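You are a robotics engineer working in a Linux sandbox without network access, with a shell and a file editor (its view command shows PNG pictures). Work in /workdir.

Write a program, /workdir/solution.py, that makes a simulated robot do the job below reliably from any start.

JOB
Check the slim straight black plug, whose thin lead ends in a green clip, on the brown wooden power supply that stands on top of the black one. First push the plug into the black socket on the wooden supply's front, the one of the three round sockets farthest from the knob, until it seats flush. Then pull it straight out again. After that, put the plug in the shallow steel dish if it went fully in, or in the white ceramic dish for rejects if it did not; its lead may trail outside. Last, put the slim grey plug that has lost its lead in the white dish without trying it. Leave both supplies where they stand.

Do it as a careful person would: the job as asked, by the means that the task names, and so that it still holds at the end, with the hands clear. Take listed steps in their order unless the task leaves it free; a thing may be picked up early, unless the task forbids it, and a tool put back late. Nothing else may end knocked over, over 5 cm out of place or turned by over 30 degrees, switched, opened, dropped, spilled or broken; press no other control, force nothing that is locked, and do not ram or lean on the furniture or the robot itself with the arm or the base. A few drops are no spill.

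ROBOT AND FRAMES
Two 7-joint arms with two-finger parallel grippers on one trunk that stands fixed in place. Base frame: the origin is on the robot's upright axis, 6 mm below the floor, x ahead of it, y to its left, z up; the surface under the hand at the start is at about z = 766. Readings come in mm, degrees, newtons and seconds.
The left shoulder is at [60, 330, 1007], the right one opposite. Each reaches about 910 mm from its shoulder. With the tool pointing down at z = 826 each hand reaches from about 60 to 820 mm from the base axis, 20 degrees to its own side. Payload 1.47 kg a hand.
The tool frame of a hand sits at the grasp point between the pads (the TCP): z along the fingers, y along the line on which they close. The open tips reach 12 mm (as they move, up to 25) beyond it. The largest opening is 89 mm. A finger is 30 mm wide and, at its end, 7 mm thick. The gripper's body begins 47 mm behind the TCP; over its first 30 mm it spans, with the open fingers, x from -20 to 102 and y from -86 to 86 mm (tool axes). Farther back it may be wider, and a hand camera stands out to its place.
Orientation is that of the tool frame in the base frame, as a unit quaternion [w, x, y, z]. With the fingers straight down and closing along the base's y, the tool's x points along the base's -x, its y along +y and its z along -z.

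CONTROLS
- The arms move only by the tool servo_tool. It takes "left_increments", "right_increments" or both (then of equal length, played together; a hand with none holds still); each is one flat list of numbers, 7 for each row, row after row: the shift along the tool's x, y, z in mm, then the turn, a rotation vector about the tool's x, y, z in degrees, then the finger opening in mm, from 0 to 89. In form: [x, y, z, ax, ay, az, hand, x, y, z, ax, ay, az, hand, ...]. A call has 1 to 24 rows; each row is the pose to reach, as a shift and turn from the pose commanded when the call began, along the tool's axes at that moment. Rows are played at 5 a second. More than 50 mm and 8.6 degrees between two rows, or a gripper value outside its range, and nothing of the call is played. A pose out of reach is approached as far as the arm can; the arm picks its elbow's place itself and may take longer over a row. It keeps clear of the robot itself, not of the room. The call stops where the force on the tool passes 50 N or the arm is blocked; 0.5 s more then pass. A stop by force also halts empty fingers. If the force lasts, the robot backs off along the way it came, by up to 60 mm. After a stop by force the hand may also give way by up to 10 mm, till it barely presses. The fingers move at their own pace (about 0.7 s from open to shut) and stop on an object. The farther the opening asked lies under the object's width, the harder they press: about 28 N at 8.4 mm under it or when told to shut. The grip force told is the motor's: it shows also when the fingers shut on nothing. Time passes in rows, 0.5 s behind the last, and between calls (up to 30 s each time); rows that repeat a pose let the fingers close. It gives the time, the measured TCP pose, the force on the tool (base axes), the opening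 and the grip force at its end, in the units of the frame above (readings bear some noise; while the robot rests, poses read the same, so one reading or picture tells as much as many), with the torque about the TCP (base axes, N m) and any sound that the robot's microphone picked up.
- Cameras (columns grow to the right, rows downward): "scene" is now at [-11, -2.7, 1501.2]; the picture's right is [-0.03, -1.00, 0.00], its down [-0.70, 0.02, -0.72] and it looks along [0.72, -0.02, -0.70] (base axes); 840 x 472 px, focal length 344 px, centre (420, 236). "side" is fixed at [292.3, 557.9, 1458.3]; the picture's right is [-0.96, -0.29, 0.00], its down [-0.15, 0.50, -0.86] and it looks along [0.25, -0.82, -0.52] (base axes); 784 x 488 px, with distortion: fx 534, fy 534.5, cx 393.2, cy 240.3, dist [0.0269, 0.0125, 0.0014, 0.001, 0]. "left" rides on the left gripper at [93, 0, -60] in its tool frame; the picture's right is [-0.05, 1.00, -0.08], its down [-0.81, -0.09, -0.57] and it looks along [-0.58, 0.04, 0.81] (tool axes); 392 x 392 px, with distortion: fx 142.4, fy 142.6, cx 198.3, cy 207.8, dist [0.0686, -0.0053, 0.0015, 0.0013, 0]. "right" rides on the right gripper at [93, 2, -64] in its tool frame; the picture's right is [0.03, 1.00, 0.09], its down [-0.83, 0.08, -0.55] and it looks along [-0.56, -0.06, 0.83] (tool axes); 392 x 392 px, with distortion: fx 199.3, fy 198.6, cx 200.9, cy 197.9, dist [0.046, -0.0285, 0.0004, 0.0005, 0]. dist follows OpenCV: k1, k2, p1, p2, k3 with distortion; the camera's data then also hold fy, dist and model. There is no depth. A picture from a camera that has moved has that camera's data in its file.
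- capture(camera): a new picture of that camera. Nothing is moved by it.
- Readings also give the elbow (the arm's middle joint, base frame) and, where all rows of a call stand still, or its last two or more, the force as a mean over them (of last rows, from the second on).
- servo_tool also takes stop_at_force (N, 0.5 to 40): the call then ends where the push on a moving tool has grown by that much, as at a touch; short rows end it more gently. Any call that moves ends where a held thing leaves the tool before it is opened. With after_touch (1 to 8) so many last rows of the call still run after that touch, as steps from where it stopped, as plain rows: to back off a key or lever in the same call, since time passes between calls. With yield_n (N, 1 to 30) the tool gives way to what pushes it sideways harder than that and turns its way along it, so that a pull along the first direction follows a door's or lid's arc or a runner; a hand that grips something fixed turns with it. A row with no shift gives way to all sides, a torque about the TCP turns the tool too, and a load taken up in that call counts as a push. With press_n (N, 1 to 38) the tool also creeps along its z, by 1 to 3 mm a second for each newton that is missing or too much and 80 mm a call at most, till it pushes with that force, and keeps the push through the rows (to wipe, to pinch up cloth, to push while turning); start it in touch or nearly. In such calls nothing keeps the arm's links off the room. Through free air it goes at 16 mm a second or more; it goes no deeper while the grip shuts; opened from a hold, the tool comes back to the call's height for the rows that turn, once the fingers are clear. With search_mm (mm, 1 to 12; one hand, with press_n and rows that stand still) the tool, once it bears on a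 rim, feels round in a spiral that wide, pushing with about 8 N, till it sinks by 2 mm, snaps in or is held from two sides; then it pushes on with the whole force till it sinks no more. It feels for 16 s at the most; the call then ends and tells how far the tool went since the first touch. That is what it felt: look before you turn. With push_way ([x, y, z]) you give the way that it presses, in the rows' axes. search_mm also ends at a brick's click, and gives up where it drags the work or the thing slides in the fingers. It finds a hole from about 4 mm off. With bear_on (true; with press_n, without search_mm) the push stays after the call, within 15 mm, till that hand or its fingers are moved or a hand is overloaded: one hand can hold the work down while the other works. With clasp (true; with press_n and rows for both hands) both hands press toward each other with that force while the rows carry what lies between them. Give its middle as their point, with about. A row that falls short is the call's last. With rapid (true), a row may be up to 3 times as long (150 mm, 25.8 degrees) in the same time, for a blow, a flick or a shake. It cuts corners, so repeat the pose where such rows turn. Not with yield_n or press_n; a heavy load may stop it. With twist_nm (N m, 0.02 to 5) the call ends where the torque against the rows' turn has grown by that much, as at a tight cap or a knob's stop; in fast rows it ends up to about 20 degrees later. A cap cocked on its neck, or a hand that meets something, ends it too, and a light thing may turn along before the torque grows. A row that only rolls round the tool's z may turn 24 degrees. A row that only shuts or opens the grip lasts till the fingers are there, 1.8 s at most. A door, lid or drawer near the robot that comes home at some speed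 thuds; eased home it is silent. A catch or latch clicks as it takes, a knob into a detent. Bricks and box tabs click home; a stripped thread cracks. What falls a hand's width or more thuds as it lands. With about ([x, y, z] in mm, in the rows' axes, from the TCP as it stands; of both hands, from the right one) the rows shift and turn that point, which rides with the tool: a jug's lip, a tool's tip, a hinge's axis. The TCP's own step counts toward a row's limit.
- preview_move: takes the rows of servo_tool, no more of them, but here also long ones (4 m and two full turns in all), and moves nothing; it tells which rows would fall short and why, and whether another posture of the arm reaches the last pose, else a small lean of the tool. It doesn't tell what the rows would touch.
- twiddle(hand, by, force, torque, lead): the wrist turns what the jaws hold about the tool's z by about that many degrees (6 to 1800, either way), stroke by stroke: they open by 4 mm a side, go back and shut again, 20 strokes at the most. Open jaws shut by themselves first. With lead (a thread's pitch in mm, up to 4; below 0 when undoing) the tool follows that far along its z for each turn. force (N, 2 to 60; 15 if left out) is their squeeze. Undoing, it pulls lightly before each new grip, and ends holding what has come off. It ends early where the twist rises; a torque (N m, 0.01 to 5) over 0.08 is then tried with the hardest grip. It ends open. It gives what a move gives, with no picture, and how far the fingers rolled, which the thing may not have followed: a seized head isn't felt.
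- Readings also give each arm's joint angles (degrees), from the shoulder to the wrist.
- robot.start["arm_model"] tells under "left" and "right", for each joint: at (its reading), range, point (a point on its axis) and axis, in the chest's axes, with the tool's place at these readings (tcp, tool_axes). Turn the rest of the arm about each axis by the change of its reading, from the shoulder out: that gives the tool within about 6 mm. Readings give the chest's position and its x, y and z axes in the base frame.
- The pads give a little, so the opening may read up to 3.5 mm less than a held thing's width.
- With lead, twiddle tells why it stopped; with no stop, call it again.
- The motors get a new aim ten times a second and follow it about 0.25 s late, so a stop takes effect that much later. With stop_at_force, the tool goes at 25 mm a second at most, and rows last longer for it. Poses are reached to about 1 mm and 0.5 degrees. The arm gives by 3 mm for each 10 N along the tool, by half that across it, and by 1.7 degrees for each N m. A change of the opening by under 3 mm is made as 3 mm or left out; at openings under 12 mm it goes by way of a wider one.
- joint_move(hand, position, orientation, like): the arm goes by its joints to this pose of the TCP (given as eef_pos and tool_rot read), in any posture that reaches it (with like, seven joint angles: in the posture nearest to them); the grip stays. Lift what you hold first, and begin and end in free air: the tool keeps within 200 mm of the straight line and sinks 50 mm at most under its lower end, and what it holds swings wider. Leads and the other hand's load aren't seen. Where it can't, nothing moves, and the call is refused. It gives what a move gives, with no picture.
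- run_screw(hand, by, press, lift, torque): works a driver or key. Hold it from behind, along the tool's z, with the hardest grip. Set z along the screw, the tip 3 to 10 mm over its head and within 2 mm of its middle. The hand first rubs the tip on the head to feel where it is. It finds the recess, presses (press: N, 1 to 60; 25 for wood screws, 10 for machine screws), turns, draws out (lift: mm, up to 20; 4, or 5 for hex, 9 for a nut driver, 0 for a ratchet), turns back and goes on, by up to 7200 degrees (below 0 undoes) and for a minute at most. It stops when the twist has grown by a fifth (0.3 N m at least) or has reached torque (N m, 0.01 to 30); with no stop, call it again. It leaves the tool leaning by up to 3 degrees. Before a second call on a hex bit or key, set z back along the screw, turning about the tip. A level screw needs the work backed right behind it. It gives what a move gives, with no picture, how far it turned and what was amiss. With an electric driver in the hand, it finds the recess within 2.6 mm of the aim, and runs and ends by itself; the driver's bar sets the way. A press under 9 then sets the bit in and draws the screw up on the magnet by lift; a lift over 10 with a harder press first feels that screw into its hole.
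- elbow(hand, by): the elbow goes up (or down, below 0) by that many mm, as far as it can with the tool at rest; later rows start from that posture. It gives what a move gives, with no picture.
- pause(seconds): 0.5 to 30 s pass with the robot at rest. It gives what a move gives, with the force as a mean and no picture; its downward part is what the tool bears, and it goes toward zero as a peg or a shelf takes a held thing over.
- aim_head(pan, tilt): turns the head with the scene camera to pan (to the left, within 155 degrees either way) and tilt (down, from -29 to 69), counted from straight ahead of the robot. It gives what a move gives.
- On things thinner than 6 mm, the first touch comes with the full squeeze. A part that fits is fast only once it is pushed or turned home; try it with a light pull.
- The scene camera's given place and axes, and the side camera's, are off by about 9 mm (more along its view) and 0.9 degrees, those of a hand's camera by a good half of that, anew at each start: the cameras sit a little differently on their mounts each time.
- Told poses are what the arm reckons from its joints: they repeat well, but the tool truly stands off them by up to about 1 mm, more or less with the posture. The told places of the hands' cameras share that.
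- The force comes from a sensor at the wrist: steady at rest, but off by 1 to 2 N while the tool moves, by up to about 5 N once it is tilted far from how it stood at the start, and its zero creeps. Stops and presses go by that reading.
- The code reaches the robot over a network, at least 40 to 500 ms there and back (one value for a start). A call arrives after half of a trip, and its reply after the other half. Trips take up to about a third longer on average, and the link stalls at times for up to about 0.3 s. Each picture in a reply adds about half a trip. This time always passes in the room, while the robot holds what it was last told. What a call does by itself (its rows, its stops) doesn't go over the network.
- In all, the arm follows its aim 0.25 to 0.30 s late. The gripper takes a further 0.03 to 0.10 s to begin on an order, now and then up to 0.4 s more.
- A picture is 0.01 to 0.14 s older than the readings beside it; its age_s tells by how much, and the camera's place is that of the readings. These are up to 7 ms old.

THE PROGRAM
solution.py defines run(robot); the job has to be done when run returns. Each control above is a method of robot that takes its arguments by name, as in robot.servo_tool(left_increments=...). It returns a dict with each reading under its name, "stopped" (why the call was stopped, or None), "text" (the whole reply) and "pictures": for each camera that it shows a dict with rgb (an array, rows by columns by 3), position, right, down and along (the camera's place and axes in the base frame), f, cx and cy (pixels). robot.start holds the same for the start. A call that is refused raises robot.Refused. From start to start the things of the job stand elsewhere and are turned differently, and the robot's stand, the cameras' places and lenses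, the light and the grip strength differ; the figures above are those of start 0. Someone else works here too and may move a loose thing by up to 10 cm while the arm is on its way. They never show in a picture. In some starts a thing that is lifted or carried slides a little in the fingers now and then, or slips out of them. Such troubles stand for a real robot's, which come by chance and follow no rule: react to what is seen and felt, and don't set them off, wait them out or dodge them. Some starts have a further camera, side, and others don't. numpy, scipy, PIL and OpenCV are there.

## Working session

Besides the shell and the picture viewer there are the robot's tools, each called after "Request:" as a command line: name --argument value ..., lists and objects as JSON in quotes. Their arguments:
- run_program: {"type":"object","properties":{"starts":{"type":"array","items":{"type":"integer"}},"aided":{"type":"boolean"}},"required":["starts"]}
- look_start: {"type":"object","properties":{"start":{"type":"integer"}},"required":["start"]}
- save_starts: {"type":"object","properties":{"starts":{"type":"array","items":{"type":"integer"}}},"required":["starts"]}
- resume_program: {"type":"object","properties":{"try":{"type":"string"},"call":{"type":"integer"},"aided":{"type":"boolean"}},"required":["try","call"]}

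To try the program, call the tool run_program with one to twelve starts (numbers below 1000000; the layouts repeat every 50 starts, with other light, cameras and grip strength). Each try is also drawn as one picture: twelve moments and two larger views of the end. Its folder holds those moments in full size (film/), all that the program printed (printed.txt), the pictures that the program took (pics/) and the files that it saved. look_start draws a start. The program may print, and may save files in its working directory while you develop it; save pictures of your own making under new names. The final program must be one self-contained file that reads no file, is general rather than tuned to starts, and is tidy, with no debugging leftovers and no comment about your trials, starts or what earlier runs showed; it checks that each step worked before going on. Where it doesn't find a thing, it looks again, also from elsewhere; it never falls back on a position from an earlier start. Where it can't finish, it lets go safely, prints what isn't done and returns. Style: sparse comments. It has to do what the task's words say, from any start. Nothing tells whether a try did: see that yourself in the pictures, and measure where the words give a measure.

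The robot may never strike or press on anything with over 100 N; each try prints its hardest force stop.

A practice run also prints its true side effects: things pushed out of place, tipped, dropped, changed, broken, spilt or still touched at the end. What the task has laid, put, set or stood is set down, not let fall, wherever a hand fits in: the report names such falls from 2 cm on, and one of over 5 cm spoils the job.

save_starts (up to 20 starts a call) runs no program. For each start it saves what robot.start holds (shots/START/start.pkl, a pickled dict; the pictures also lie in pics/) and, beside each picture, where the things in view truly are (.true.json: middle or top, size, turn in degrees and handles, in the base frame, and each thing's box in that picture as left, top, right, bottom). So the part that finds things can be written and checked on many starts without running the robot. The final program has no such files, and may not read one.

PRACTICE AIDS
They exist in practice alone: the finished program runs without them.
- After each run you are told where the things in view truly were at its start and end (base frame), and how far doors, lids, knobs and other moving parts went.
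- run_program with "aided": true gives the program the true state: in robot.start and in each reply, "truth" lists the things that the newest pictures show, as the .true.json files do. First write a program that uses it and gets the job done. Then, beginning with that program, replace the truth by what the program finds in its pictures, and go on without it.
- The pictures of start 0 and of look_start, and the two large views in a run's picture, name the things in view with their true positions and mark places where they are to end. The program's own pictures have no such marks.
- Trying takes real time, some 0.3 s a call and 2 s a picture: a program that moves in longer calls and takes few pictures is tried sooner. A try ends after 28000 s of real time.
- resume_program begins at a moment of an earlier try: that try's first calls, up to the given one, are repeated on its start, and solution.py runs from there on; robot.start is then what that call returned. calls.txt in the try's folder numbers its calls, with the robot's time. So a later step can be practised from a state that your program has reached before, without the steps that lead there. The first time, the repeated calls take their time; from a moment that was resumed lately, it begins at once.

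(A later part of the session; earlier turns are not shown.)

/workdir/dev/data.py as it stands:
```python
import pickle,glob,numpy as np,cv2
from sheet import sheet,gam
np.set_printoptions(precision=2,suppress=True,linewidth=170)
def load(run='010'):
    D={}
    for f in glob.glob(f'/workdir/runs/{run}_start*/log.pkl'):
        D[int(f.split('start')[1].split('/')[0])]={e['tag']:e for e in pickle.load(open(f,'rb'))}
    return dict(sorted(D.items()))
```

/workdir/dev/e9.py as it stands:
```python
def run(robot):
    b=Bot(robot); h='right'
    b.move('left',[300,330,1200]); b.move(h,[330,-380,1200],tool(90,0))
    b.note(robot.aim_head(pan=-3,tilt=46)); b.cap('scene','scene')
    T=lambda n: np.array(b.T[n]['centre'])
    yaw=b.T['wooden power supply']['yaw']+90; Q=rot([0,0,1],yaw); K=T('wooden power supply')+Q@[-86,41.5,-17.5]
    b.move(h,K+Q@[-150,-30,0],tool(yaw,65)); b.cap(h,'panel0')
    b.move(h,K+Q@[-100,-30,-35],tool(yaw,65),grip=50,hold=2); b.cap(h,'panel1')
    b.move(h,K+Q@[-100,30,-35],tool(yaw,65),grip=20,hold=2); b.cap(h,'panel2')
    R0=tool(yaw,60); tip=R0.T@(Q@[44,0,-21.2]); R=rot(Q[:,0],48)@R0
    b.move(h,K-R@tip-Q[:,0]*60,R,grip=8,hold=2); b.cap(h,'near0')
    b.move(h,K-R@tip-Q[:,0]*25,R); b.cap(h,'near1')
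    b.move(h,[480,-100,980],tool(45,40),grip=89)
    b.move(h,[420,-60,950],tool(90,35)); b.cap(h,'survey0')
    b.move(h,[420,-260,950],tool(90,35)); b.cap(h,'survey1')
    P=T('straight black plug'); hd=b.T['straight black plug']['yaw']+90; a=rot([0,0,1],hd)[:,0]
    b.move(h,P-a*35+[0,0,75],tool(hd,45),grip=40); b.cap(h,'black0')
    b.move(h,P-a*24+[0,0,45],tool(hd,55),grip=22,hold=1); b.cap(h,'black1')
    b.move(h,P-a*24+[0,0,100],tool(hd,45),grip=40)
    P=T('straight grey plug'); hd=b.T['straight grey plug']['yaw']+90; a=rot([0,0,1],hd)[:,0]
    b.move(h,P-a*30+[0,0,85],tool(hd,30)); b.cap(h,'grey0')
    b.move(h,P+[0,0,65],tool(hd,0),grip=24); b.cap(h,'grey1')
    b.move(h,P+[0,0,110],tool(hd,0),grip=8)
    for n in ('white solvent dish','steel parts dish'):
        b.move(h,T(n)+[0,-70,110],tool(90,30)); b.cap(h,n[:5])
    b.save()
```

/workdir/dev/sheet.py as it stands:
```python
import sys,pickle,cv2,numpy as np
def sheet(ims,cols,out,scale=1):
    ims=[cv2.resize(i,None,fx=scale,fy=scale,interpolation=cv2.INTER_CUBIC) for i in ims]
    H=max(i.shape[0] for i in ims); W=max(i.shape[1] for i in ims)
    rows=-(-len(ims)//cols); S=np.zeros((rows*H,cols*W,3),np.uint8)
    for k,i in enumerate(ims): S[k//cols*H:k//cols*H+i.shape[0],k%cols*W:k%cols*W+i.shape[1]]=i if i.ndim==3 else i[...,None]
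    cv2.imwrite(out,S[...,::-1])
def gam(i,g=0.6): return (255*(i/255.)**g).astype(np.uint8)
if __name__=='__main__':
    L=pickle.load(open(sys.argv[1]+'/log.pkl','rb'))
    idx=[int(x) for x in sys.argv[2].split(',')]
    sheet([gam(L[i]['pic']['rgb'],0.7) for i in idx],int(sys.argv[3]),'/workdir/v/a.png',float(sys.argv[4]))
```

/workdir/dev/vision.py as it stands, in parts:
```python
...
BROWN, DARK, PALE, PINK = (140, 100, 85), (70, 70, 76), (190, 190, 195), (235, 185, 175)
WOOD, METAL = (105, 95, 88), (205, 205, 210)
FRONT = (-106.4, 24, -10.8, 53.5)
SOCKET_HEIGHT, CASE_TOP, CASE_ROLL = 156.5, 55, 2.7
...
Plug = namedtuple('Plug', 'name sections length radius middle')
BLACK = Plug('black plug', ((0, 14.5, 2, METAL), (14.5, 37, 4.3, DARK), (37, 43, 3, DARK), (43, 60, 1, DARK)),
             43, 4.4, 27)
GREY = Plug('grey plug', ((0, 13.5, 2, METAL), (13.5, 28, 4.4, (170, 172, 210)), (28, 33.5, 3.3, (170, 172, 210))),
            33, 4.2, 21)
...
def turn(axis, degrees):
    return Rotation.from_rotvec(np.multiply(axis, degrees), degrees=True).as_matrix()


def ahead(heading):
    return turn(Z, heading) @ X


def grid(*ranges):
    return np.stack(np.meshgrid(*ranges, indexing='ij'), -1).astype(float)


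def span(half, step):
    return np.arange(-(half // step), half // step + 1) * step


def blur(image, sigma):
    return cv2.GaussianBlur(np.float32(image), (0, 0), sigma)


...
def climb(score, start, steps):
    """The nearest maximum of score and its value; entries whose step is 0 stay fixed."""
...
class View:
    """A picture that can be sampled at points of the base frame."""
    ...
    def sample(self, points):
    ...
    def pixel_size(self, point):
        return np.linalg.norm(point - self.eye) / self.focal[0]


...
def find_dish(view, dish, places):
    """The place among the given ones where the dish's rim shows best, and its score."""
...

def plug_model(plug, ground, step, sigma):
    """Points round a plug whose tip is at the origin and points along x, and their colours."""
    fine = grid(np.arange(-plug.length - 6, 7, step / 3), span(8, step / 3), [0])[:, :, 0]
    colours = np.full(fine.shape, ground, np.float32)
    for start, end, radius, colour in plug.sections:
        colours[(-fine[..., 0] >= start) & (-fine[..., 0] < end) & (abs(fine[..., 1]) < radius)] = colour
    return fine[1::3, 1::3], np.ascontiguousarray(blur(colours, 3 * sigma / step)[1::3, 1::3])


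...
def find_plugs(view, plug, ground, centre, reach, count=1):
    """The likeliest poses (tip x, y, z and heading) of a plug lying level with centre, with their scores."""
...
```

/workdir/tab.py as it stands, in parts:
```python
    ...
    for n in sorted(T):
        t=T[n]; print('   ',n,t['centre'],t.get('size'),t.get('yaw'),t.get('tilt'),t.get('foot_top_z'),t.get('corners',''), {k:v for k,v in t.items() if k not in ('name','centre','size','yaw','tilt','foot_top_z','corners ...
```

View /workdir/v/a.png

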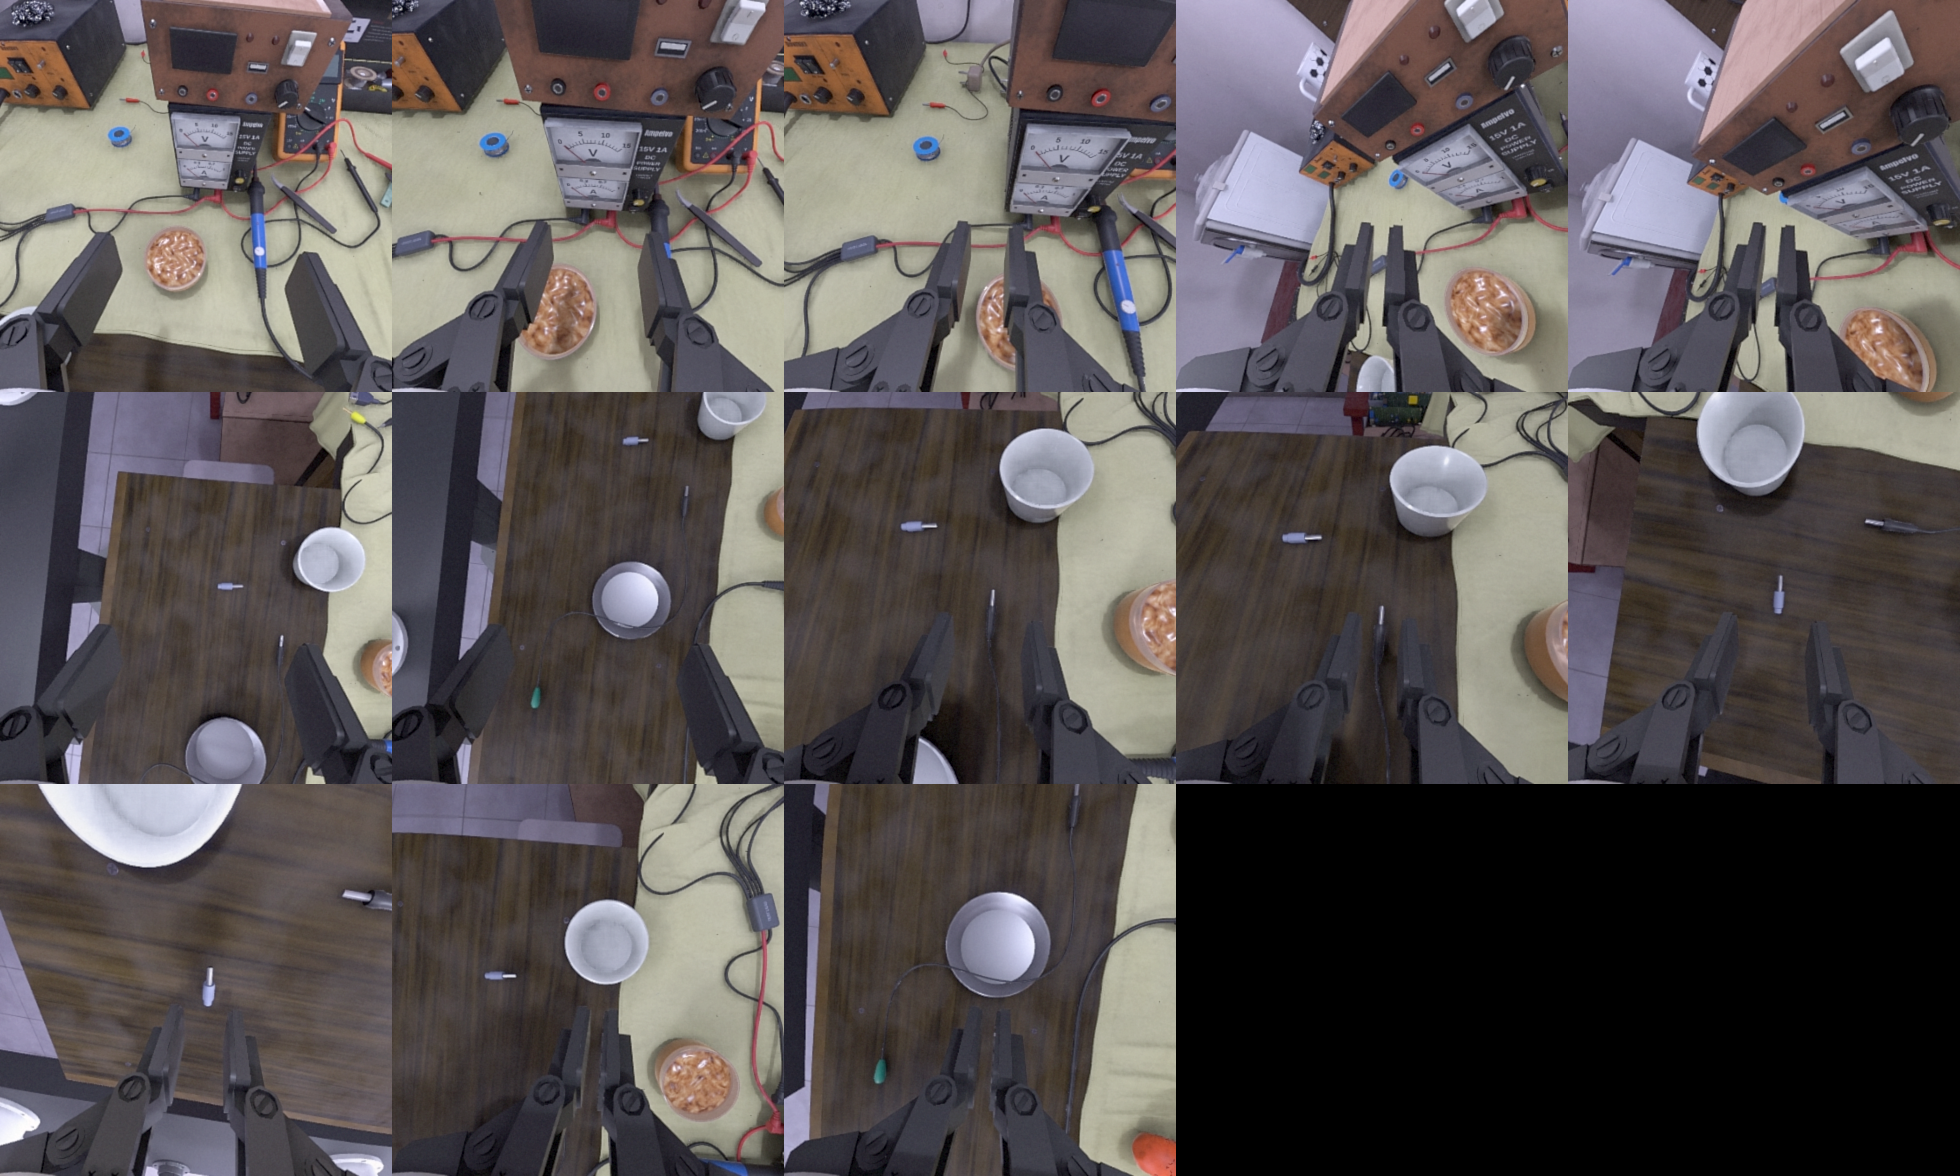

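```bash
cd /workdir/dev && cat > t2.py <<'EOF'
from data import *; from vision import *; import time
D=load(); M=pickle.load(open('t1.pkl','rb'))
for s in D:
    d=D[s]; T=d['steel']['T']; t0=time.time(); m,K=M[s]
    V={t:View(e['pic'],e['R'][1]@m if t!='scene' else 0) for t,e in d.items()}
    tz=K[2]-SOCKET_HEIGHT
    print('start',s,'table',round(tz,1),T['steel parts dish']['foot_top_z'],T['straight grey plug']['foot_top_z'])
    for dish,n,tag in ((STEEL,'steel parts dish','steel'),(WHITE,'white solvent dish','white')):
        c=np.array(T[n]['centre']); t0=time.time()
        p,q=find_dish(V['scene'],dish,grid(np.arange(200,720,4),np.arange(-520,350,4),[tz]))
        t1=time.time()-t0
        p2,q2=find_dish(V[tag],dish,np.r_[c[:2],tz]+grid(span(110,3),span(110,3),[0]))
        print('   ',tag,'scene',(p-c)[:2],round(q,2),'hand',(p2-c)[:2],round(q2,2),round(t1,1))
    for plug,n,tags in ((BLACK,'straight black plug',('scene','survey0','survey1','black0','black1')),(GREY,'straight grey plug',('scene','survey0','grey0','grey1'))):
        c=np.array(T[n]['centre']); hd=T[n]['yaw']+90; tip=c+ahead(hd)*T[n]['size'][2]/2
        out=[]
        for tag in tags:
            t0=time.time()
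            F=find_plugs(V[tag],plug,WOOD,np.r_[c[:2],tz+plug.radius],150 if tag[0]=='s' else 60,3)
            e=[np.linalg.norm(p[:2]-tip[:2]) for p,q in F]; k=int(np.argmin(e))
            out.append(f"{tag} k{k} {((F[k][0][:3]-tip)@turn(Z,hd))[:2].round(1)} {(F[k][0][3]-hd+180)%360-180:.0f} {[round(float(q),2) for p,q in F]} {time.time()-t0:.1f}s")
        print('   ',plug.name[:5],' | '.join(out))
EOF
python t2.py
```

```text
start 0 table 765.2 [766.0, 786.0] [766.0, 775.0]
    steel scene [1. 3.] 1.08 hand [ 0.  -2.5] 1.1 0.2
    white scene [-121.5 -244.5] 0.77 hand [ 1.  -1.5] 1.09 0.2
    black scene k0 [ 5.7 -3.3] -8 [0.74, 0.73, 0.7] 0.4s | survey0 k0 [-2.1 -0.7] -6 [0.85, 0.71, 0.65] 1.1s | survey1 k0 [ 0.3 -1.6] -11 [0.74, 0.68, 0.64] 1.0s | black0 k0 [-0.5  0.8] 5 [0.77, 0.57, 0.5] 0.3s | black1 k0 [0.2 1.3] 8 [0.76, 0.51, 0.49] 0.3s
    grey  scene k0 [1.6 5.2] 1 [0.89, 0.75, 0.66] 0.3s | survey0 k0 [-0.3 -1.8] -0 [0.98, 0.79, 0.66] 1.1s | grey0 k0 [-1.6 -0.2] -0 [0.96, 0.72, 0.54] 0.3s | grey1 k0 [-3.8 -0.4] -0 [0.94, 0.73, 0.51] 0.3s
start 1 table 765.6 [766.0, 786.0] [766.0, 775.0]
    steel scene [ 7.5 -5.5] 1.09 hand [-0.5  0. ] 1.1 0.1
    white scene [ 7.  -7.5] 1.09 hand [-0.5  1. ] 1.06 0.1
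    black scene k0 [-5.7 -7.8] -3 [0.84, 0.75, 0.69] 0.4s | survey0 k0 [1.8 1.1] -6 [0.89, 0.69, 0.65] 1.1s | survey1 k0 [2.8 0.7] -12 [0.79, 0.67, 0.66] 0.9s | black0 k0 [1.9 0.9] 2 [0.78, 0.58, 0.55] 0.3s | black1 k0 [1.4 1.1] 7 [0.77, 0.56, 0.55] 0.3s
    grey  scene k0 [ 7.  -6.7] 2 [0.91, 0.78, 0.66] 0.3s | survey0 k0 [-2.2  1.5] -0 [0.97, 0.82, 0.65] 1.1s | grey0 k0 [-0.2  0.1] -0 [0.97, 0.76, 0.61] 0.3s | grey1 k0 [-1.6 -0. ] -0 [0.93, 0.73, 0.51] 0.3s
start 2 table 757.8 [757.0, 776.0] [757.0, 765.0]
    steel scene [28.5  1.5] 1.0 hand [0.  0.5] 1.1 0.1
    white scene [33.5  4. ] 0.79 hand [0.  1.5] 1.09 0.1
    black scene k0 [ -0.9 -35. ] 9 [0.85, 0.75, 0.67] 0.4s | survey0 k0 [ 2.5 -0.9] -4 [0.9, 0.72, 0.64] 0.9s | survey1 k0 [ 4.5 -0.9] -9 [0.77, 0.7, 0.65] 0.5s | black0 k0 [ 2.1 -0. ] 6 [0.82, 0.52, 0.51] 0.3s | black1 k0 [2.  0.3] 7 [0.79, 0.55, 0.54] 0.4s
    grey  scene k1 [-0.8 -8.4] -179 [0.96, 0.83, 0.74] 0.5s | survey0 k0 [0.  1.7] 1 [0.96, 0.77, 0.64] 0.8s | grey0 k0 [ 0.5 -0.4] 0 [0.94, 0.75, 0.62] 0.3s | grey1 k0 [-0.3 -0.9] -1 [0.95, 0.74, 0.53] 0.3s
start 3 table 768.1 [770.0, 789.0] [770.0, 778.0]
    steel scene [11.5  5.5] 1.09 hand [0.5 0. ] 1.1 0.1
    white scene [9. 4.] 1.09 hand [-0.5  0.5] 1.09 0.1
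    black scene k1 [  7.6 -13.6] -5 [0.76, 0.72, 0.66] 0.4s | survey0 k0 [-0.6 -1.1] -8 [0.79, 0.71, 0.64] 1.1s | survey1 k0 [ 2.2 -2.2] -13 [0.74, 0.68, 0.62] 1.0s | black0 k0 [0.7 1.3] 8 [0.77, 0.61, 0.57] 0.3s | black1 k0 [1.  1.2] 8 [0.79, 0.52, 0.52] 0.3s
    grey  scene k0 [12.4  6.9] 3 [0.91, 0.76, 0.67] 0.4s | survey0 k0 [-0.6  0.5] 0 [0.94, 0.78, 0.62] 1.1s | grey0 k0 [-1.6  0.2] -1 [0.93, 0.74, 0.59] 0.3s | grey1 k0 [-3.6 -0.6] -1 [0.9, 0.69, 0.54] 0.3s
start 4 table 749.0 [751.0, 770.0] [751.0, 759.0]
    steel scene [-18.5   6. ] 1.06 hand [0.5 0. ] 1.08 0.1
    white scene [-18.5   3. ] 1.1 hand [0.5 0.5] 1.1 0.1
    black scene k0 [ 3.1 19.5] -5 [0.9, 0.72, 0.66] 0.4s | survey0 k0 [ 0.  -1.5] -2 [0.9, 0.69, 0.67] 0.9s | survey1 k0 [ 3. -1.] -11 [0.76, 0.69, 0.64] 0.8s | black0 k0 [ 0.8 -0.8] 0 [0.78, 0.55, 0.54] 0.3s | black1 k0 [ 0.5 -0.6] 4 [0.76, 0.58, 0.54] 0.3s
    grey  scene k0 [-19.7  -0.1] -0 [0.92, 0.83, 0.67] 0.4s | survey0 k0 [-0.5  0.4] -1 [0.96, 0.82, 0.68] 0.9s | grey0 k0 [-0.8  0.3] -0 [0.96, 0.75, 0.6] 0.3s | grey1 k0 [-3.7  0.1] -1 [0.93, 0.76, 0.55] 0.3s
start 5 table 766.6 [769.0, 788.0] [769.0, 777.0]
    steel scene [4.5 7.5] 0.87 hand [ 0.  -1.5] 1.1 0.1
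    white scene [-2.5  8. ] 0.69 hand [ 0. -1.] 1.1 0.1
    black scene k0 [ 8.  -5.8] -10 [0.89, 0.75, 0.67] 0.4s | survey0 k0 [-0.  -0.6] 8 [0.83, 0.67, 0.59] 1.1s | survey1 k0 [ 2.7 -3.3] -12 [0.69, 0.61, 0.6] 0.9s | black0 k0 [ 0.8 -0.3] 4 [0.74, 0.61, 0.54] 0.3s | black1 k0 [ 1.2 -0.3] 5 [0.77, 0.62, 0.52] 0.3s
    grey  scene k0 [ 1.7 10.7] 2 [0.96, 0.85, 0.71] 0.4s | survey0 k0 [0.7 0.1] -1 [0.96, 0.74, 0.66] 1.1s | grey0 k0 [-0.4 -0.7] -0 [0.95, 0.71, 0.61] 0.3s | grey1 k0 [-3.4 -0.7] 0 [0.9, 0.73, 0.51] 0.3s
start 6 table 769.9 [769.0, 789.0] [769.0, 777.0]
    steel scene [ 21.5 -10. ] 0.85 hand [-0.5  1. ] 1.1 0.1
    white scene [21.  0.] 0.91 hand [-0.5  1. ] 1.1 0.1
    black scene k0 [ -5.2 -30.6] -9 [0.83, 0.68, 0.64] 0.5s | survey0 k0 [ 3.1 -0.4] -4 [0.9, 0.68, 0.64] 1.0s | survey1 k0 [7.9 0.1] -12 [0.71, 0.66, 0.62] 0.5s | black0 k0 [ 1.7 -0.3] -1 [0.8, 0.55, 0.54] 0.3s | black1 k0 [ 2.  -0.8] -3 [0.75, 0.63, 0.54] 0.3s
    grey  scene k1 [-7.5 -0.7] 180 [0.92, 0.81, 0.7] 0.5s | survey0 k0 [-1.7  2.3] -0 [0.97, 0.81, 0.64] 0.8s | grey0 k0 [ 0.6 -0.7] -0 [0.95, 0.76, 0.64] 0.3s | grey1 k0 [ 0.7 -0.9] -0 [0.94, 0.75, 0.51] 0.3s
start 7 table 755.0 [756.0, 775.0] [756.0, 764.0]
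    steel scene [10.   8.5] 1.03 hand [1.5 0. ] 1.09 0.1
    white scene [ 9.5 10.5] 1.09 hand [1. 0.] 1.09 0.1
    black scene k0 [ 12.9 -15.1] -13 [0.86, 0.76, 0.65] 0.4s | survey0 k0 [-2.  -2.2] -8 [0.83, 0.69, 0.69] 0.5s | survey1 k0 [ 2.3 -5.2] -17 [0.78, 0.68, 0.66] 0.5s | black0 k0 [-13.5  -0.8] -177 [0.83, 0.68, 0.54] 0.3s | black1 k0 [0.5 0.8] 6 [0.8, 0.62, 0.51] 0.3s
    grey  scene k0 [11.2 14.1] 1 [0.96, 0.88, 0.8] 0.4s | survey0 k0 [ 2.  -0.1] 0 [0.95, 0.86, 0.72] 0.8s | grey0 k0 [ 0.8 -2.3] -1 [0.95, 0.79, 0.61] 0.3s | grey1 k0 [ 1.  -2.9] -2 [0.96, 0.8, 0.6] 0.3s
start 8 table 755.3 [756.0, 775.0] [756.0, 764.0]
    steel scene [16. 11.] 1.08 hand [-1.5  0. ] 1.08 0.1
    white scene [19.  7.] 1.1 hand [-0.5  0. ] 1.1 0.1
    black scene k0 [  6.  -19.9] -9 [0.93, 0.76, 0.72] 0.4s | survey0 k0 [1.3 0.8] -4 [0.9, 0.81, 0.71] 0.9s | survey1 k0 [ 5.  -0.9] -11 [0.79, 0.69, 0.59] 0.8s | black0 k0 [1.5 0.7] 0 [0.8, 0.54, 0.52] 0.3s | black1 k0 [1.3 0.6] 3 [0.74, 0.63, 0.56] 0.3s
    grey  scene k1 [-14.2   1.8] -179 [0.92, 0.89, 0.74] 0.4s | survey0 k0 [-1.3  2.2] 0 [0.97, 0.78, 0.64] 0.9s | grey0 k0 [0.1 0.2] -0 [0.93, 0.75, 0.55] 0.3s | grey1 k0 [-1.3 -0.3] -2 [0.94, 0.75, 0.55] 0.3s
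start 9 table 767.5 [767.0, 787.0] [767.0, 776.0]
    steel scene [  6.  -13.5] 0.93 hand [0.5 0.5] 1.1 0.1
    white scene [ 8.5 -9.5] 1.05 hand [0.5 0. ] 1.1 0.1
    black scene k0 [-11.5 -13.2] 12 [0.87, 0.74, 0.68] 0.4s | survey0 k0 [ 1.4 -0.7] -8 [0.84, 0.69, 0.65] 1.1s | survey1 k0 [ 3.7 -0.4] -13 [0.8, 0.67, 0.65] 1.0s | black0 k0 [-13.1  -0.3] -178 [0.78, 0.54, 0.53] 0.3s | black1 k0 [ 0.9 -1.2] -8 [0.84, 0.68, 0.53] 0.3s
    grey  scene k0 [15.4 -6. ] 1 [0.96, 0.87, 0.79] 0.4s | survey0 k0 [-1.2  0.1] -1 [0.98, 0.8, 0.75] 1.0s | grey0 k0 [ 1.4 -0.6] -0 [0.97, 0.76, 0.58] 0.3s | grey1 k0 [ 0.1 -0.6] -0 [0.94, 0.76, 0.6] 0.3s
start 10 table 757.6 [758.0, 777.0] [758.0, 766.0]
    steel scene [  8.  -17.5] 1.0 hand [-1.  0.] 1.09 0.1
    white scene [ 11.5 -13.5] 1.05 hand [-0.5 -0.5] 1.1 0.1
    black scene k0 [-17.6 -16.1] -8 [0.88, 0.72, 0.65] 0.4s | survey0 k0 [-0.6  1.1] -3 [0.89, 0.76, 0.7] 0.8s | survey1 k0 [ 0.5 -1. ] -11 [0.74, 0.72, 0.64] 0.5s | black0 k0 [ 0.5 -0.5] -1 [0.77, 0.57, 0.56] 0.3s | black1 k0 [ 0.2 -0.2] 1 [0.76, 0.6, 0.56] 0.3s
    grey  scene k0 [ 15. -15.] -0 [0.93, 0.81, 0.63] 0.4s | survey0 k0 [-1.7 -0.5] -1 [0.95, 0.78, 0.67] 0.8s | grey0 k0 [0.6 0. ] -1 [0.94, 0.71, 0.61] 0.3s | grey1 k0 [-1.2 -0.4] -1 [0.89, 0.71, 0.54] 0.3s
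start 11 table 751.3 [752.0, 771.0] [752.0, 760.0]
    steel scene [ 12.5 -11. ] 0.88 hand [-0.5 -0.5] 1.1 0.1
    white scene [10.5 -4.5] 0.92 hand [0.  0.5] 1.09 0.1
    black scene k0 [ -7.5 -14.8] -8 [0.8, 0.73, 0.68] 0.4s | survey0 k0 [0.7 2.6] 11 [0.85, 0.67, 0.61] 1.0s | survey1 k0 [3.5 0.1] -13 [0.72, 0.67, 0.64] 0.7s | black0 k0 [1.1 1.7] 8 [0.77, 0.63, 0.62] 0.3s | black1 k0 [1.3 0.9] 5 [0.79, 0.61, 0.55] 0.3s
    grey  scene k0 [14.3 -5.7] 0 [0.92, 0.8, 0.68] 0.4s | survey0 k0 [-0.8 -0.3] -1 [0.96, 0.8, 0.69] 0.9s | grey0 k0 [0.9 0.1] 0 [0.95, 0.76, 0.55] 0.3s | grey1 k0 [-1.  -0.4] -0 [0.92, 0.73, 0.58] 0.3s
```

```bash
cd /workdir/dev && cat > t3.py <<'EOF'
from data import *; from vision import *; import time
D=load(); M=pickle.load(open('t1.pkl','rb')); ims=[]
for s in D:
    d=D[s]; T=d['steel']['T']; m,K=M[s]
    V={t:View(e['pic'],e['R'][1]@m if t!='scene' else 0) for t,e in d.items()}
    n='straight black plug'; c=np.array(T[n]['centre']); hd=T[n]['yaw']+90; tip=c+ahead(hd)*T[n]['size'][2]/2
    for tag in ('survey0','black0','black1','grey0'):
        P=grid(np.arange(-70,10,.2),span(14,.2),[0])[:,:,0].transpose(1,0,2)[::-1]
        ims.append(np.uint8(np.clip((V[tag].sample(tip+P@turn(Z,hd).T)-40)*1.5,0,255)))
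sheet(ims,4,'../v/a.png',1)
EOF
python t3.py
```

```text
(no output)
```

View /workdir/v/a.png

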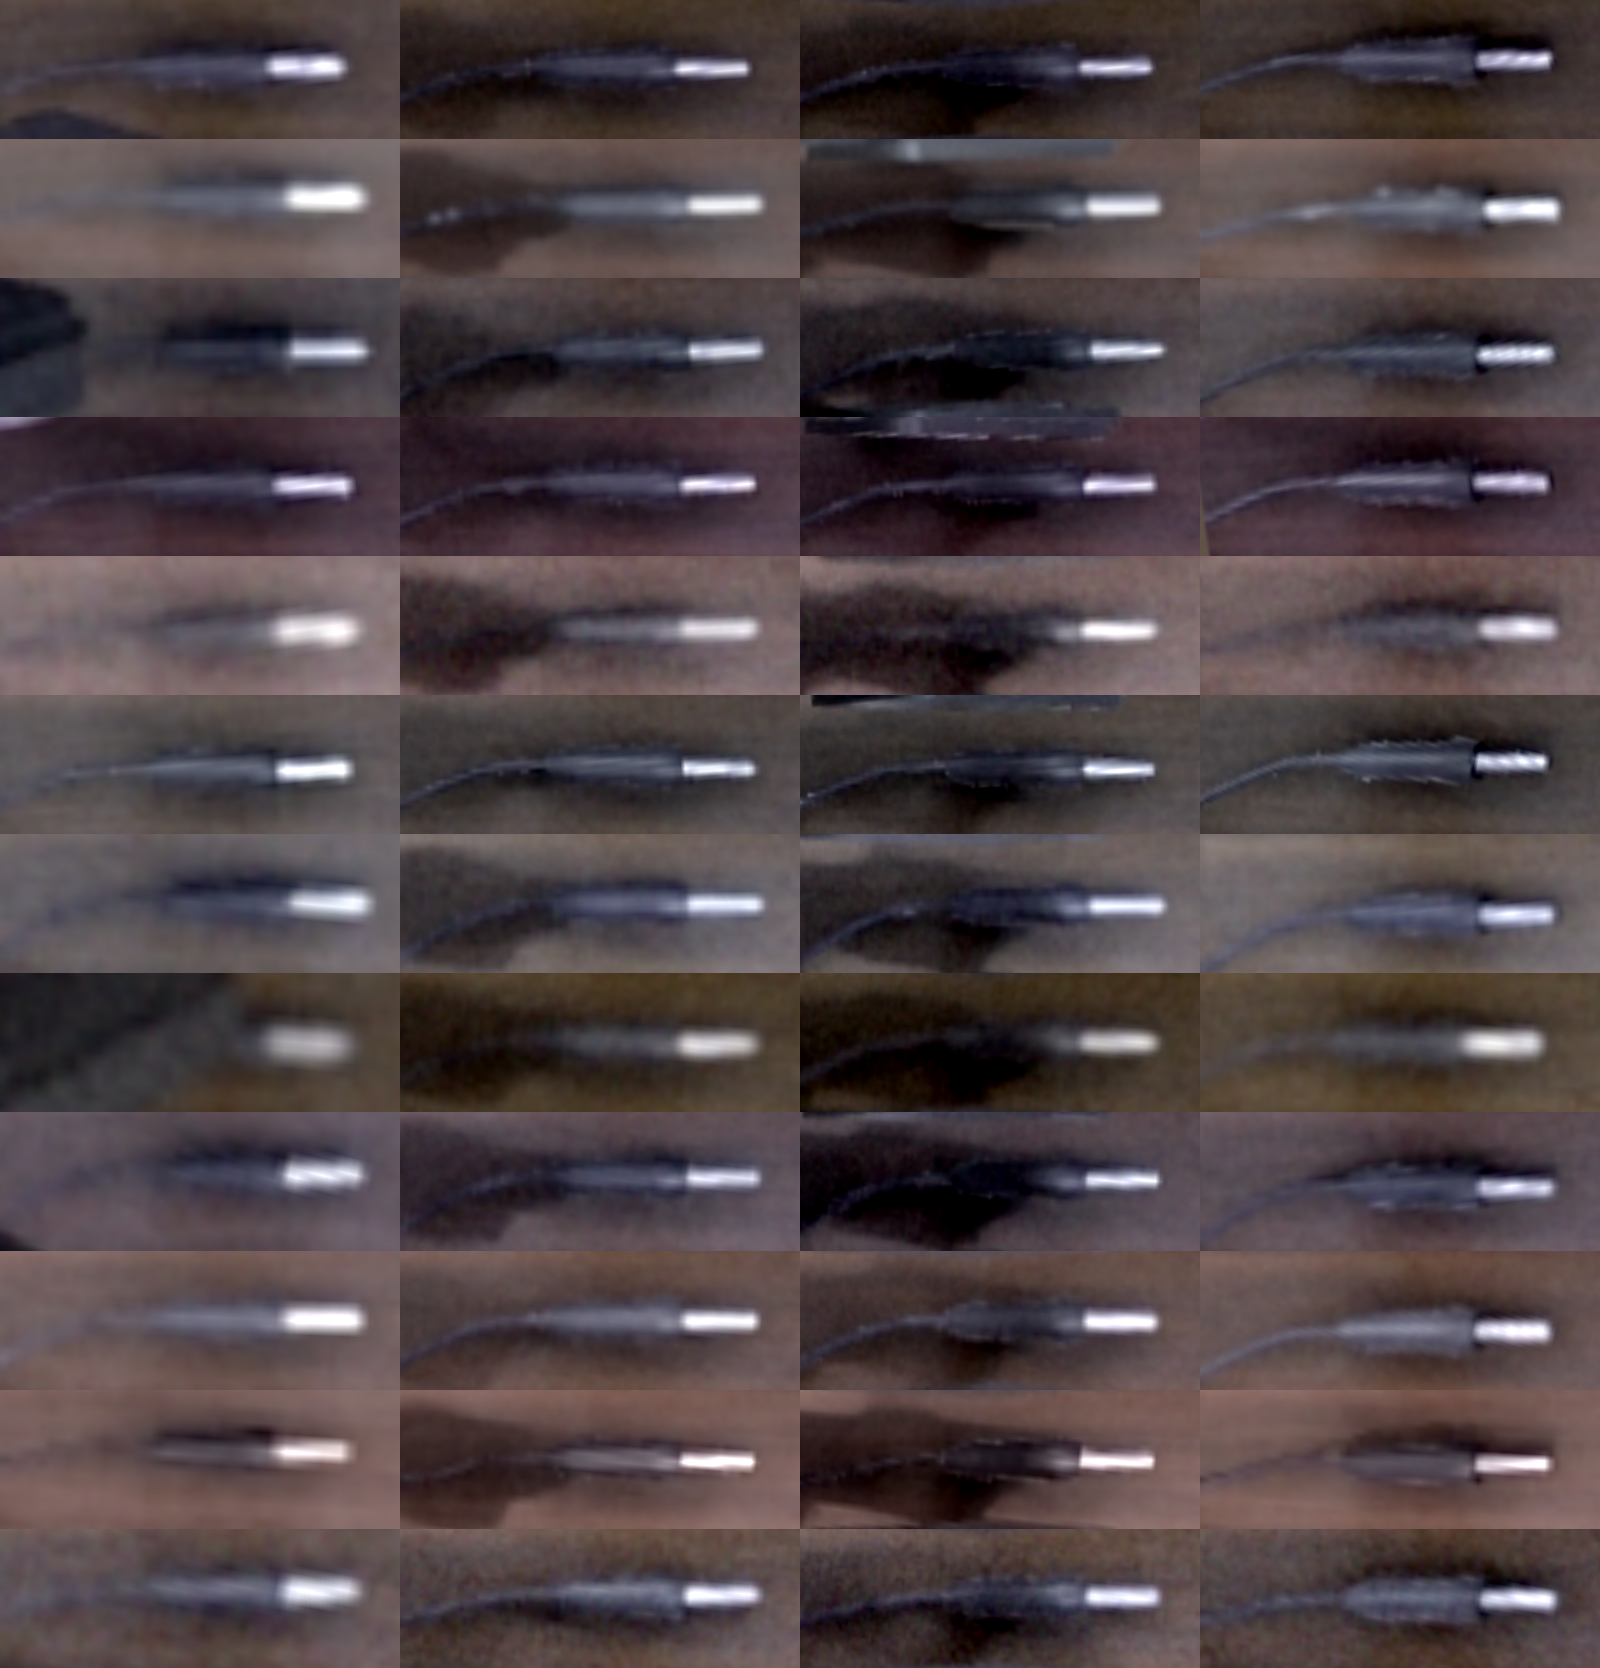

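```bash
cd /workdir/dev && python - <<'EOF'
s=open('vision.py').read()
i=s.index('def plug_model')
s=s[:i]+'''def shades(colours):
    """Brightness and blueness; the latter shows a dark plug on dark wood even in shadow."""
    blueness = 250 * np.log((colours[..., 2] + 20) / (colours[..., 0] + 20))
    return np.stack([colours.mean(-1), blueness], -1)


def plug_model(plug, ground, step, sigma):
    """Points round a plug whose tip is at the origin and points along x, and its contrast there."""
    fine = grid(np.arange(-plug.length - 6, 7, step / 3), span(8, step)[0] + np.arange(-1, 6 * (8 // step) + 2) * step / 3, [0])[:, :, 0]
    colours = np.full(fine.shape, ground, np.float32)
    for start, end, radius, colour in plug.sections:
        colours[(-fine[..., 0] >= start) & (-fine[..., 0] < end) & (abs(fine[..., 1]) < radius)] = colour
    model = shades(blur(colours, 3 * sigma / step)[1::3, 1::3])
    return fine[1::3, 1::3], model - model.mean(1, keepdims=True)


def match_plug(seen, model):
    """Correlation of the model with each window of seen, plain and normalised across the plug."""
    rows, cols = model.shape[:2]
    match = cv2.matchTemplate(seen, model, cv2.TM_CCORR) / model.size / model.std()
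    mean, square = (cv2.blur(a, (cols, 1), anchor=(0, 0)) for a in (seen, seen ** 2))
    spread = cv2.blur((square - mean ** 2).mean(-1), (1, rows), anchor=(0, 0))
    return match, match / np.sqrt(spread[:match.shape[0], :match.shape[1]] + 16)


def find_plugs(view, plug, ground, centre, reach, count=1):
    """The likeliest poses (tip x, y, z and heading) of a plug lying level with centre, with their scores."""
    sigma = 0.6 * view.pixel_size(centre)
    step = np.clip(1.3 * sigma, 1, 1.6)
    points, model = plug_model(plug, ground, step, max(sigma, 0.9))
    area = grid(span(reach + 30, step), span(reach + 10, step), [0])[:, :, 0]
    peaks = []
    for heading in range(0, 360, 10):
        match = match_plug(shades(view.sample(centre + area @ turn(Z, heading).T)), model)[1]
        top = np.argwhere(match >= cv2.dilate(match, np.ones((15, 15))))
        for i, j in top[np.argsort(-match[tuple(top.T)])[:count]]:
            peaks.append((match[i, j], *(centre + turn(Z, heading) @ (area[i, j] - points[0, 0])), heading))
    points, model = plug_model(plug, ground, 0.5, sigma)

    def scores(pose):
        return np.ravel(match_plug(shades(view.sample(pose[:3] + points @ turn(Z, pose[3]).T)), model))

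    found = []
    for peak in sorted(peaks, reverse=True):
        if len(found) < count and all(np.linalg.norm(pose[:3] - peak[1:4]) > 40 for pose, _ in found):
            pose = climb(lambda pose: scores(pose).clip(0).prod(), np.array(peak[1:]), (1, 1, 0, 4))[0]
            found.append((pose, scores(pose)[1]))
    return sorted(found, key=lambda item: -item[1])
'''
s=s.replace("""BLACK = Plug('black plug', ((0, 14.5, 2, METAL), (14.5, 37, 4.3, DARK), (37, 43, 3, DARK), (43, 60, 1, DARK)),
             43, 4.4, 27)""","""RUBBER = (84, 85, 94)
BLACK = Plug('black plug', ((0, 14.5, 2, METAL), (14.5, 33, 4.2, RUBBER), (33, 42, 3, RUBBER), (42, 60, 1, RUBBER)),
             42, 4.4, 27)""").replace("WOOD, METAL = (105, 95, 88)","WOOD, METAL = (100, 90, 83)")
open('vision.py','w').write(s)
EOF
cat > t2.py <<'EOF'
from data import *; from vision import *; import time
D=load(); M=pickle.load(open('t1.pkl','rb'))
for plug,n,tags in ((BLACK,'straight black plug',('survey0','survey1','black0','black1')),(GREY,'straight grey plug',('survey0','grey0','grey1'))):
  for s in D:
        d=D[s]; T=d['steel']['T']; t0=time.time(); m,K=M[s]
        V={t:View(e['pic'],e['R'][1]@m if t!='scene' else 0) for t,e in d.items()}
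        tz=K[2]-SOCKET_HEIGHT+.6
        c=np.array(T[n]['centre']); hd=T[n]['yaw']+90; tip=c+ahead(hd)*T[n]['size'][2]/2
        out=[]
        for tag in tags:
            t0=time.time()
            F=find_plugs(V[tag],plug,WOOD,np.r_[c[:2],tz+plug.radius],150 if tag[0]=='s' else 120,3)
            e=[np.linalg.norm(p[:2]-tip[:2]) for p,q in F]; k=int(np.argmin(e))
            out.append(f"{tag} k{k} {((F[k][0][:3]-tip)@turn(Z,hd))[:2].round(1)} {(F[k][0][3]-hd+180)%360-180:.0f} {[round(float(q),2) for p,q in F]}")
        print(s,' | '.join(out))
EOF
time python t2.py; cat ../shots/0/pics/*scene*.true.json | head -c 600; grep -l goal ../shots/*/pics/*.json | wc -l
```

```text
0 survey0 k0 [-2.1  0.2] -0 [0.89, 0.63, 0.58] | survey1 k0 [-0.4 -0.2] -1 [0.84, 0.63, 0.61] | black0 k0 [-0.6  0.2] -0 [0.87, 0.63, 0.49] | black1 k0 [0.2 0.5] 0 [0.83, 0.62, 0.51]
1 survey0 k0 [1.7 1.9] -1 [0.86, 0.55, 0.52] | survey1 k0 [2.  2.2] -1 [0.8, 0.62, 0.58] | black0 k0 [1.8 0.7] 0 [0.86, 0.56, 0.54] | black1 k0 [1.6 0.5] 0 [0.84, 0.54, 0.5]
2 survey0 k0 [ 2.5 -0.4] -1 [0.85, 0.63, 0.52] | survey1 k0 [3.3 0.4] 0 [0.78, 0.58, 0.53] | black0 k0 [ 1.9 -0.5] 1 [0.85, 0.6, 0.42] | black1 k0 [ 2.1 -0.6] 0 [0.81, 0.57, 0.48]
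3 survey0 k0 [-0.6 -0.1] -0 [0.84, 0.59, 0.54] | survey1 k0 [ 1.7 -0.6] -1 [0.8, 0.61, 0.59] | black0 k0 [0.6 0.4] -0 [0.81, 0.58, 0.53] | black1 k0 [1.  0.3] -0 [0.81, 0.59, 0.48]
4 survey0 k0 [-0.1 -1.2] -0 [0.82, 0.57, 0.49] | survey1 k0 [1.9 0.3] -0 [0.76, 0.55, 0.48] | black0 k0 [ 0.5 -0.8] -1 [0.8, 0.54, 0.47] | black1 k0 [ 0.8 -1. ] 1 [0.78, 0.54, 0.51]
5 survey0 k0 [-0.2 -1.3] -0 [0.84, 0.59, 0.48] | survey1 k0 [ 1.3 -1.7] -0 [0.8, 0.62, 0.56] | black0 k0 [ 0.8 -0.9] -1 [0.83, 0.59, 0.43] | black1 k0 [ 1. -1.] -0 [0.82, 0.58, 0.45]
6 survey0 k0 [2.8 0.1] -2 [0.82, 0.58, 0.52] | survey1 k0 [6.6 1.5] -2 [0.71, 0.62, 0.58] | black0 k0 [ 1.7 -0.3] -1 [0.85, 0.56, 0.45] | black1 k0 [ 2.  -0.5] 0 [0.83, 0.56, 0.46]
7 survey0 k0 [-0.9 -0.7] 2 [0.7, 0.64, 0.63] | survey1 k0 [ 1.5 -3.2] -3 [0.79, 0.64, 0.55] | black0 k0 [ 0.1 -0.5] -1 [0.88, 0.61, 0.49] | black1 k0 [0.8 0. ] -1 [0.85, 0.56, 0.5]
8 survey0 k0 [1.3 1.3] -2 [0.84, 0.61, 0.58] | survey1 k0 [4.1 0.4] -3 [0.75, 0.6, 0.52] | black0 k0 [1.4 0.6] -0 [0.83, 0.57, 0.45] | black1 k0 [1.3 0.3] -0 [0.77, 0.55, 0.54]
9 survey0 k0 [1.3 0.4] 0 [0.88, 0.59, 0.59] | survey1 k0 [3.  1.2] -0 [0.85, 0.63, 0.58] | black0 k0 [ 0.7 -0.1] -0 [0.86, 0.59, 0.46] | black1 k0 [ 0.9 -0.2] -0 [0.88, 0.59, 0.47]
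10 survey0 k0 [-0.9  1.5] -1 [0.83, 0.61, 0.58] | survey1 k0 [-0.6  0.3] -2 [0.74, 0.61, 0.54] | black0 k0 [ 0.2 -0.4] -1 [0.81, 0.61, 0.47] | black1 k0 [ 0.1 -0.4] -1 [0.8, 0.59, 0.48]
11 survey0 k0 [0.7 1.6] 1 [0.86, 0.59, 0.53] | survey1 k0 [2.1 1.9] 1 [0.77, 0.67, 0.64] | black0 k0 [1.1 0.8] 1 [0.82, 0.62, 0.48] | black1 k0 [1.2 0.4] 0 [0.83, 0.6, 0.43]
0 survey0 k0 [-0.4 -1.8] -0 [0.93, 0.8, 0.77] | grey0 k0 [-1.5 -0.1] -0 [0.93, 0.79, 0.75] | grey1 k0 [-3.1 -0.3] -0 [0.89, 0.74, 0.69]
1 survey0 k0 [-2.4  1.4] -0 [0.91, 0.8, 0.72] | grey0 k0 [0.  0.1] -1 [0.93, 0.81, 0.77] | grey1 k0 [-0.9  0.1] -1 [0.89, 0.78, 0.74]
2 survey0 k0 [0.2 1.4] 0 [0.92, 0.81, 0.66] | grey0 k0 [ 0.7 -0.5] 0 [0.93, 0.77, 0.74] | grey1 k0 [ 0.1 -0.9] -1 [0.92, 0.74, 0.68]
3 survey0 k0 [-0.3  0.4] -0 [0.91, 0.77, 0.75] | grey0 k0 [-1.2  0.2] -1 [0.93, 0.8, 0.76] | grey1 k0 [-2.9 -0.5] -1 [0.89, 0.71, 0.6]
4 survey0 k0 [-0.5  0.3] -1 [0.9, 0.65, 0.63] | grey0 k0 [-0.7  0.3] -0 [0.93, 0.78, 0.72] | grey1 k0 [-3.1  0.1] -1 [0.9, 0.78, 0.69]
5 survey0 k0 [ 0.8 -0.1] -1 [0.9, 0.75, 0.7] | grey0 k0 [-0.2 -0.7] -1 [0.91, 0.76, 0.72] | grey1 k0 [-2.6 -0.6] -0 [0.88, 0.74, 0.74]
6 survey0 k0 [-1.9  2.1] 1 [0.89, 0.61, 0.61] | grey0 k0 [ 0.7 -0.6] 0 [0.93, 0.79, 0.76] | grey1 k0 [ 0.9 -0.8] -0 [0.92, 0.78, 0.75]
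7 survey0 k0 [ 1.2 -0.2] 0 [0.88, 0.74, 0.74] | grey0 k0 [ 0.9 -2.3] -1 [0.91, 0.81, 0.8] | grey1 k0 [ 1.1 -2.8] -2 [0.91, 0.8, 0.8]
8 survey0 k0 [-1.6  2.2] 0 [0.9, 0.76, 0.67] | grey0 k0 [0.3 0.2] -0 [0.92, 0.76, 0.73] | grey1 k0 [-1.  -0.1] -1 [0.91, 0.77, 0.76]
9 survey0 k0 [-1.1 -0. ] -1 [0.9, 0.8, 0.79] | grey0 k0 [ 1.4 -0.5] -0 [0.93, 0.84, 0.76] | grey1 k0 [ 0.9 -0.6] -0 [0.92, 0.79, 0.78]
10 survey0 k0 [-1.6 -0.6] -1 [0.93, 0.82, 0.58] | grey0 k0 [0.6 0.1] -1 [0.94, 0.76, 0.68] | grey1 k0 [-0.6 -0.4] -1 [0.88, 0.74, 0.7]
11 survey0 k0 [-0.7 -0.5] -0 [0.9, 0.83, 0.79] | grey0 k0 [1.  0.1] -0 [0.93, 0.82, 0.78] | grey1 k0 [-0.  -0.5] -1 [0.89, 0.79, 0.72]
{"time_s": 0.0, "things": [{"name": "straight black plug", "centre": [520.0, -89.0, 771.0], "size": [9.0, 9.0, 41.0], "yaw": -2.0, "tilt": 90, "foot_top_z": [766.0, 776.0], "box": [437, 293, 454, 297]}, {"name": "wooden power supply", "centre": [849.0, -143.0, 940.0], "size": [136.0, 172.0, 74.0], "yaw": -92.0, "tilt": 3, "foot_top_z": [900.0, 980.0], "box": [433, 141, 486, 195]}, {"name": "steel parts dish", "centre": [457.0, -226.0, 776.0], "size": [100.0, 98.0, 19.0], "yaw": 175.0, "tilt": 0, "foot_top_z": [766.0, 786.0], "box": [484, 294, 526, 330]}, {"name": "straight grey plug", "centre"0
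real	1m20.409s
user	1m19.828s
sys	0m0.091s
```

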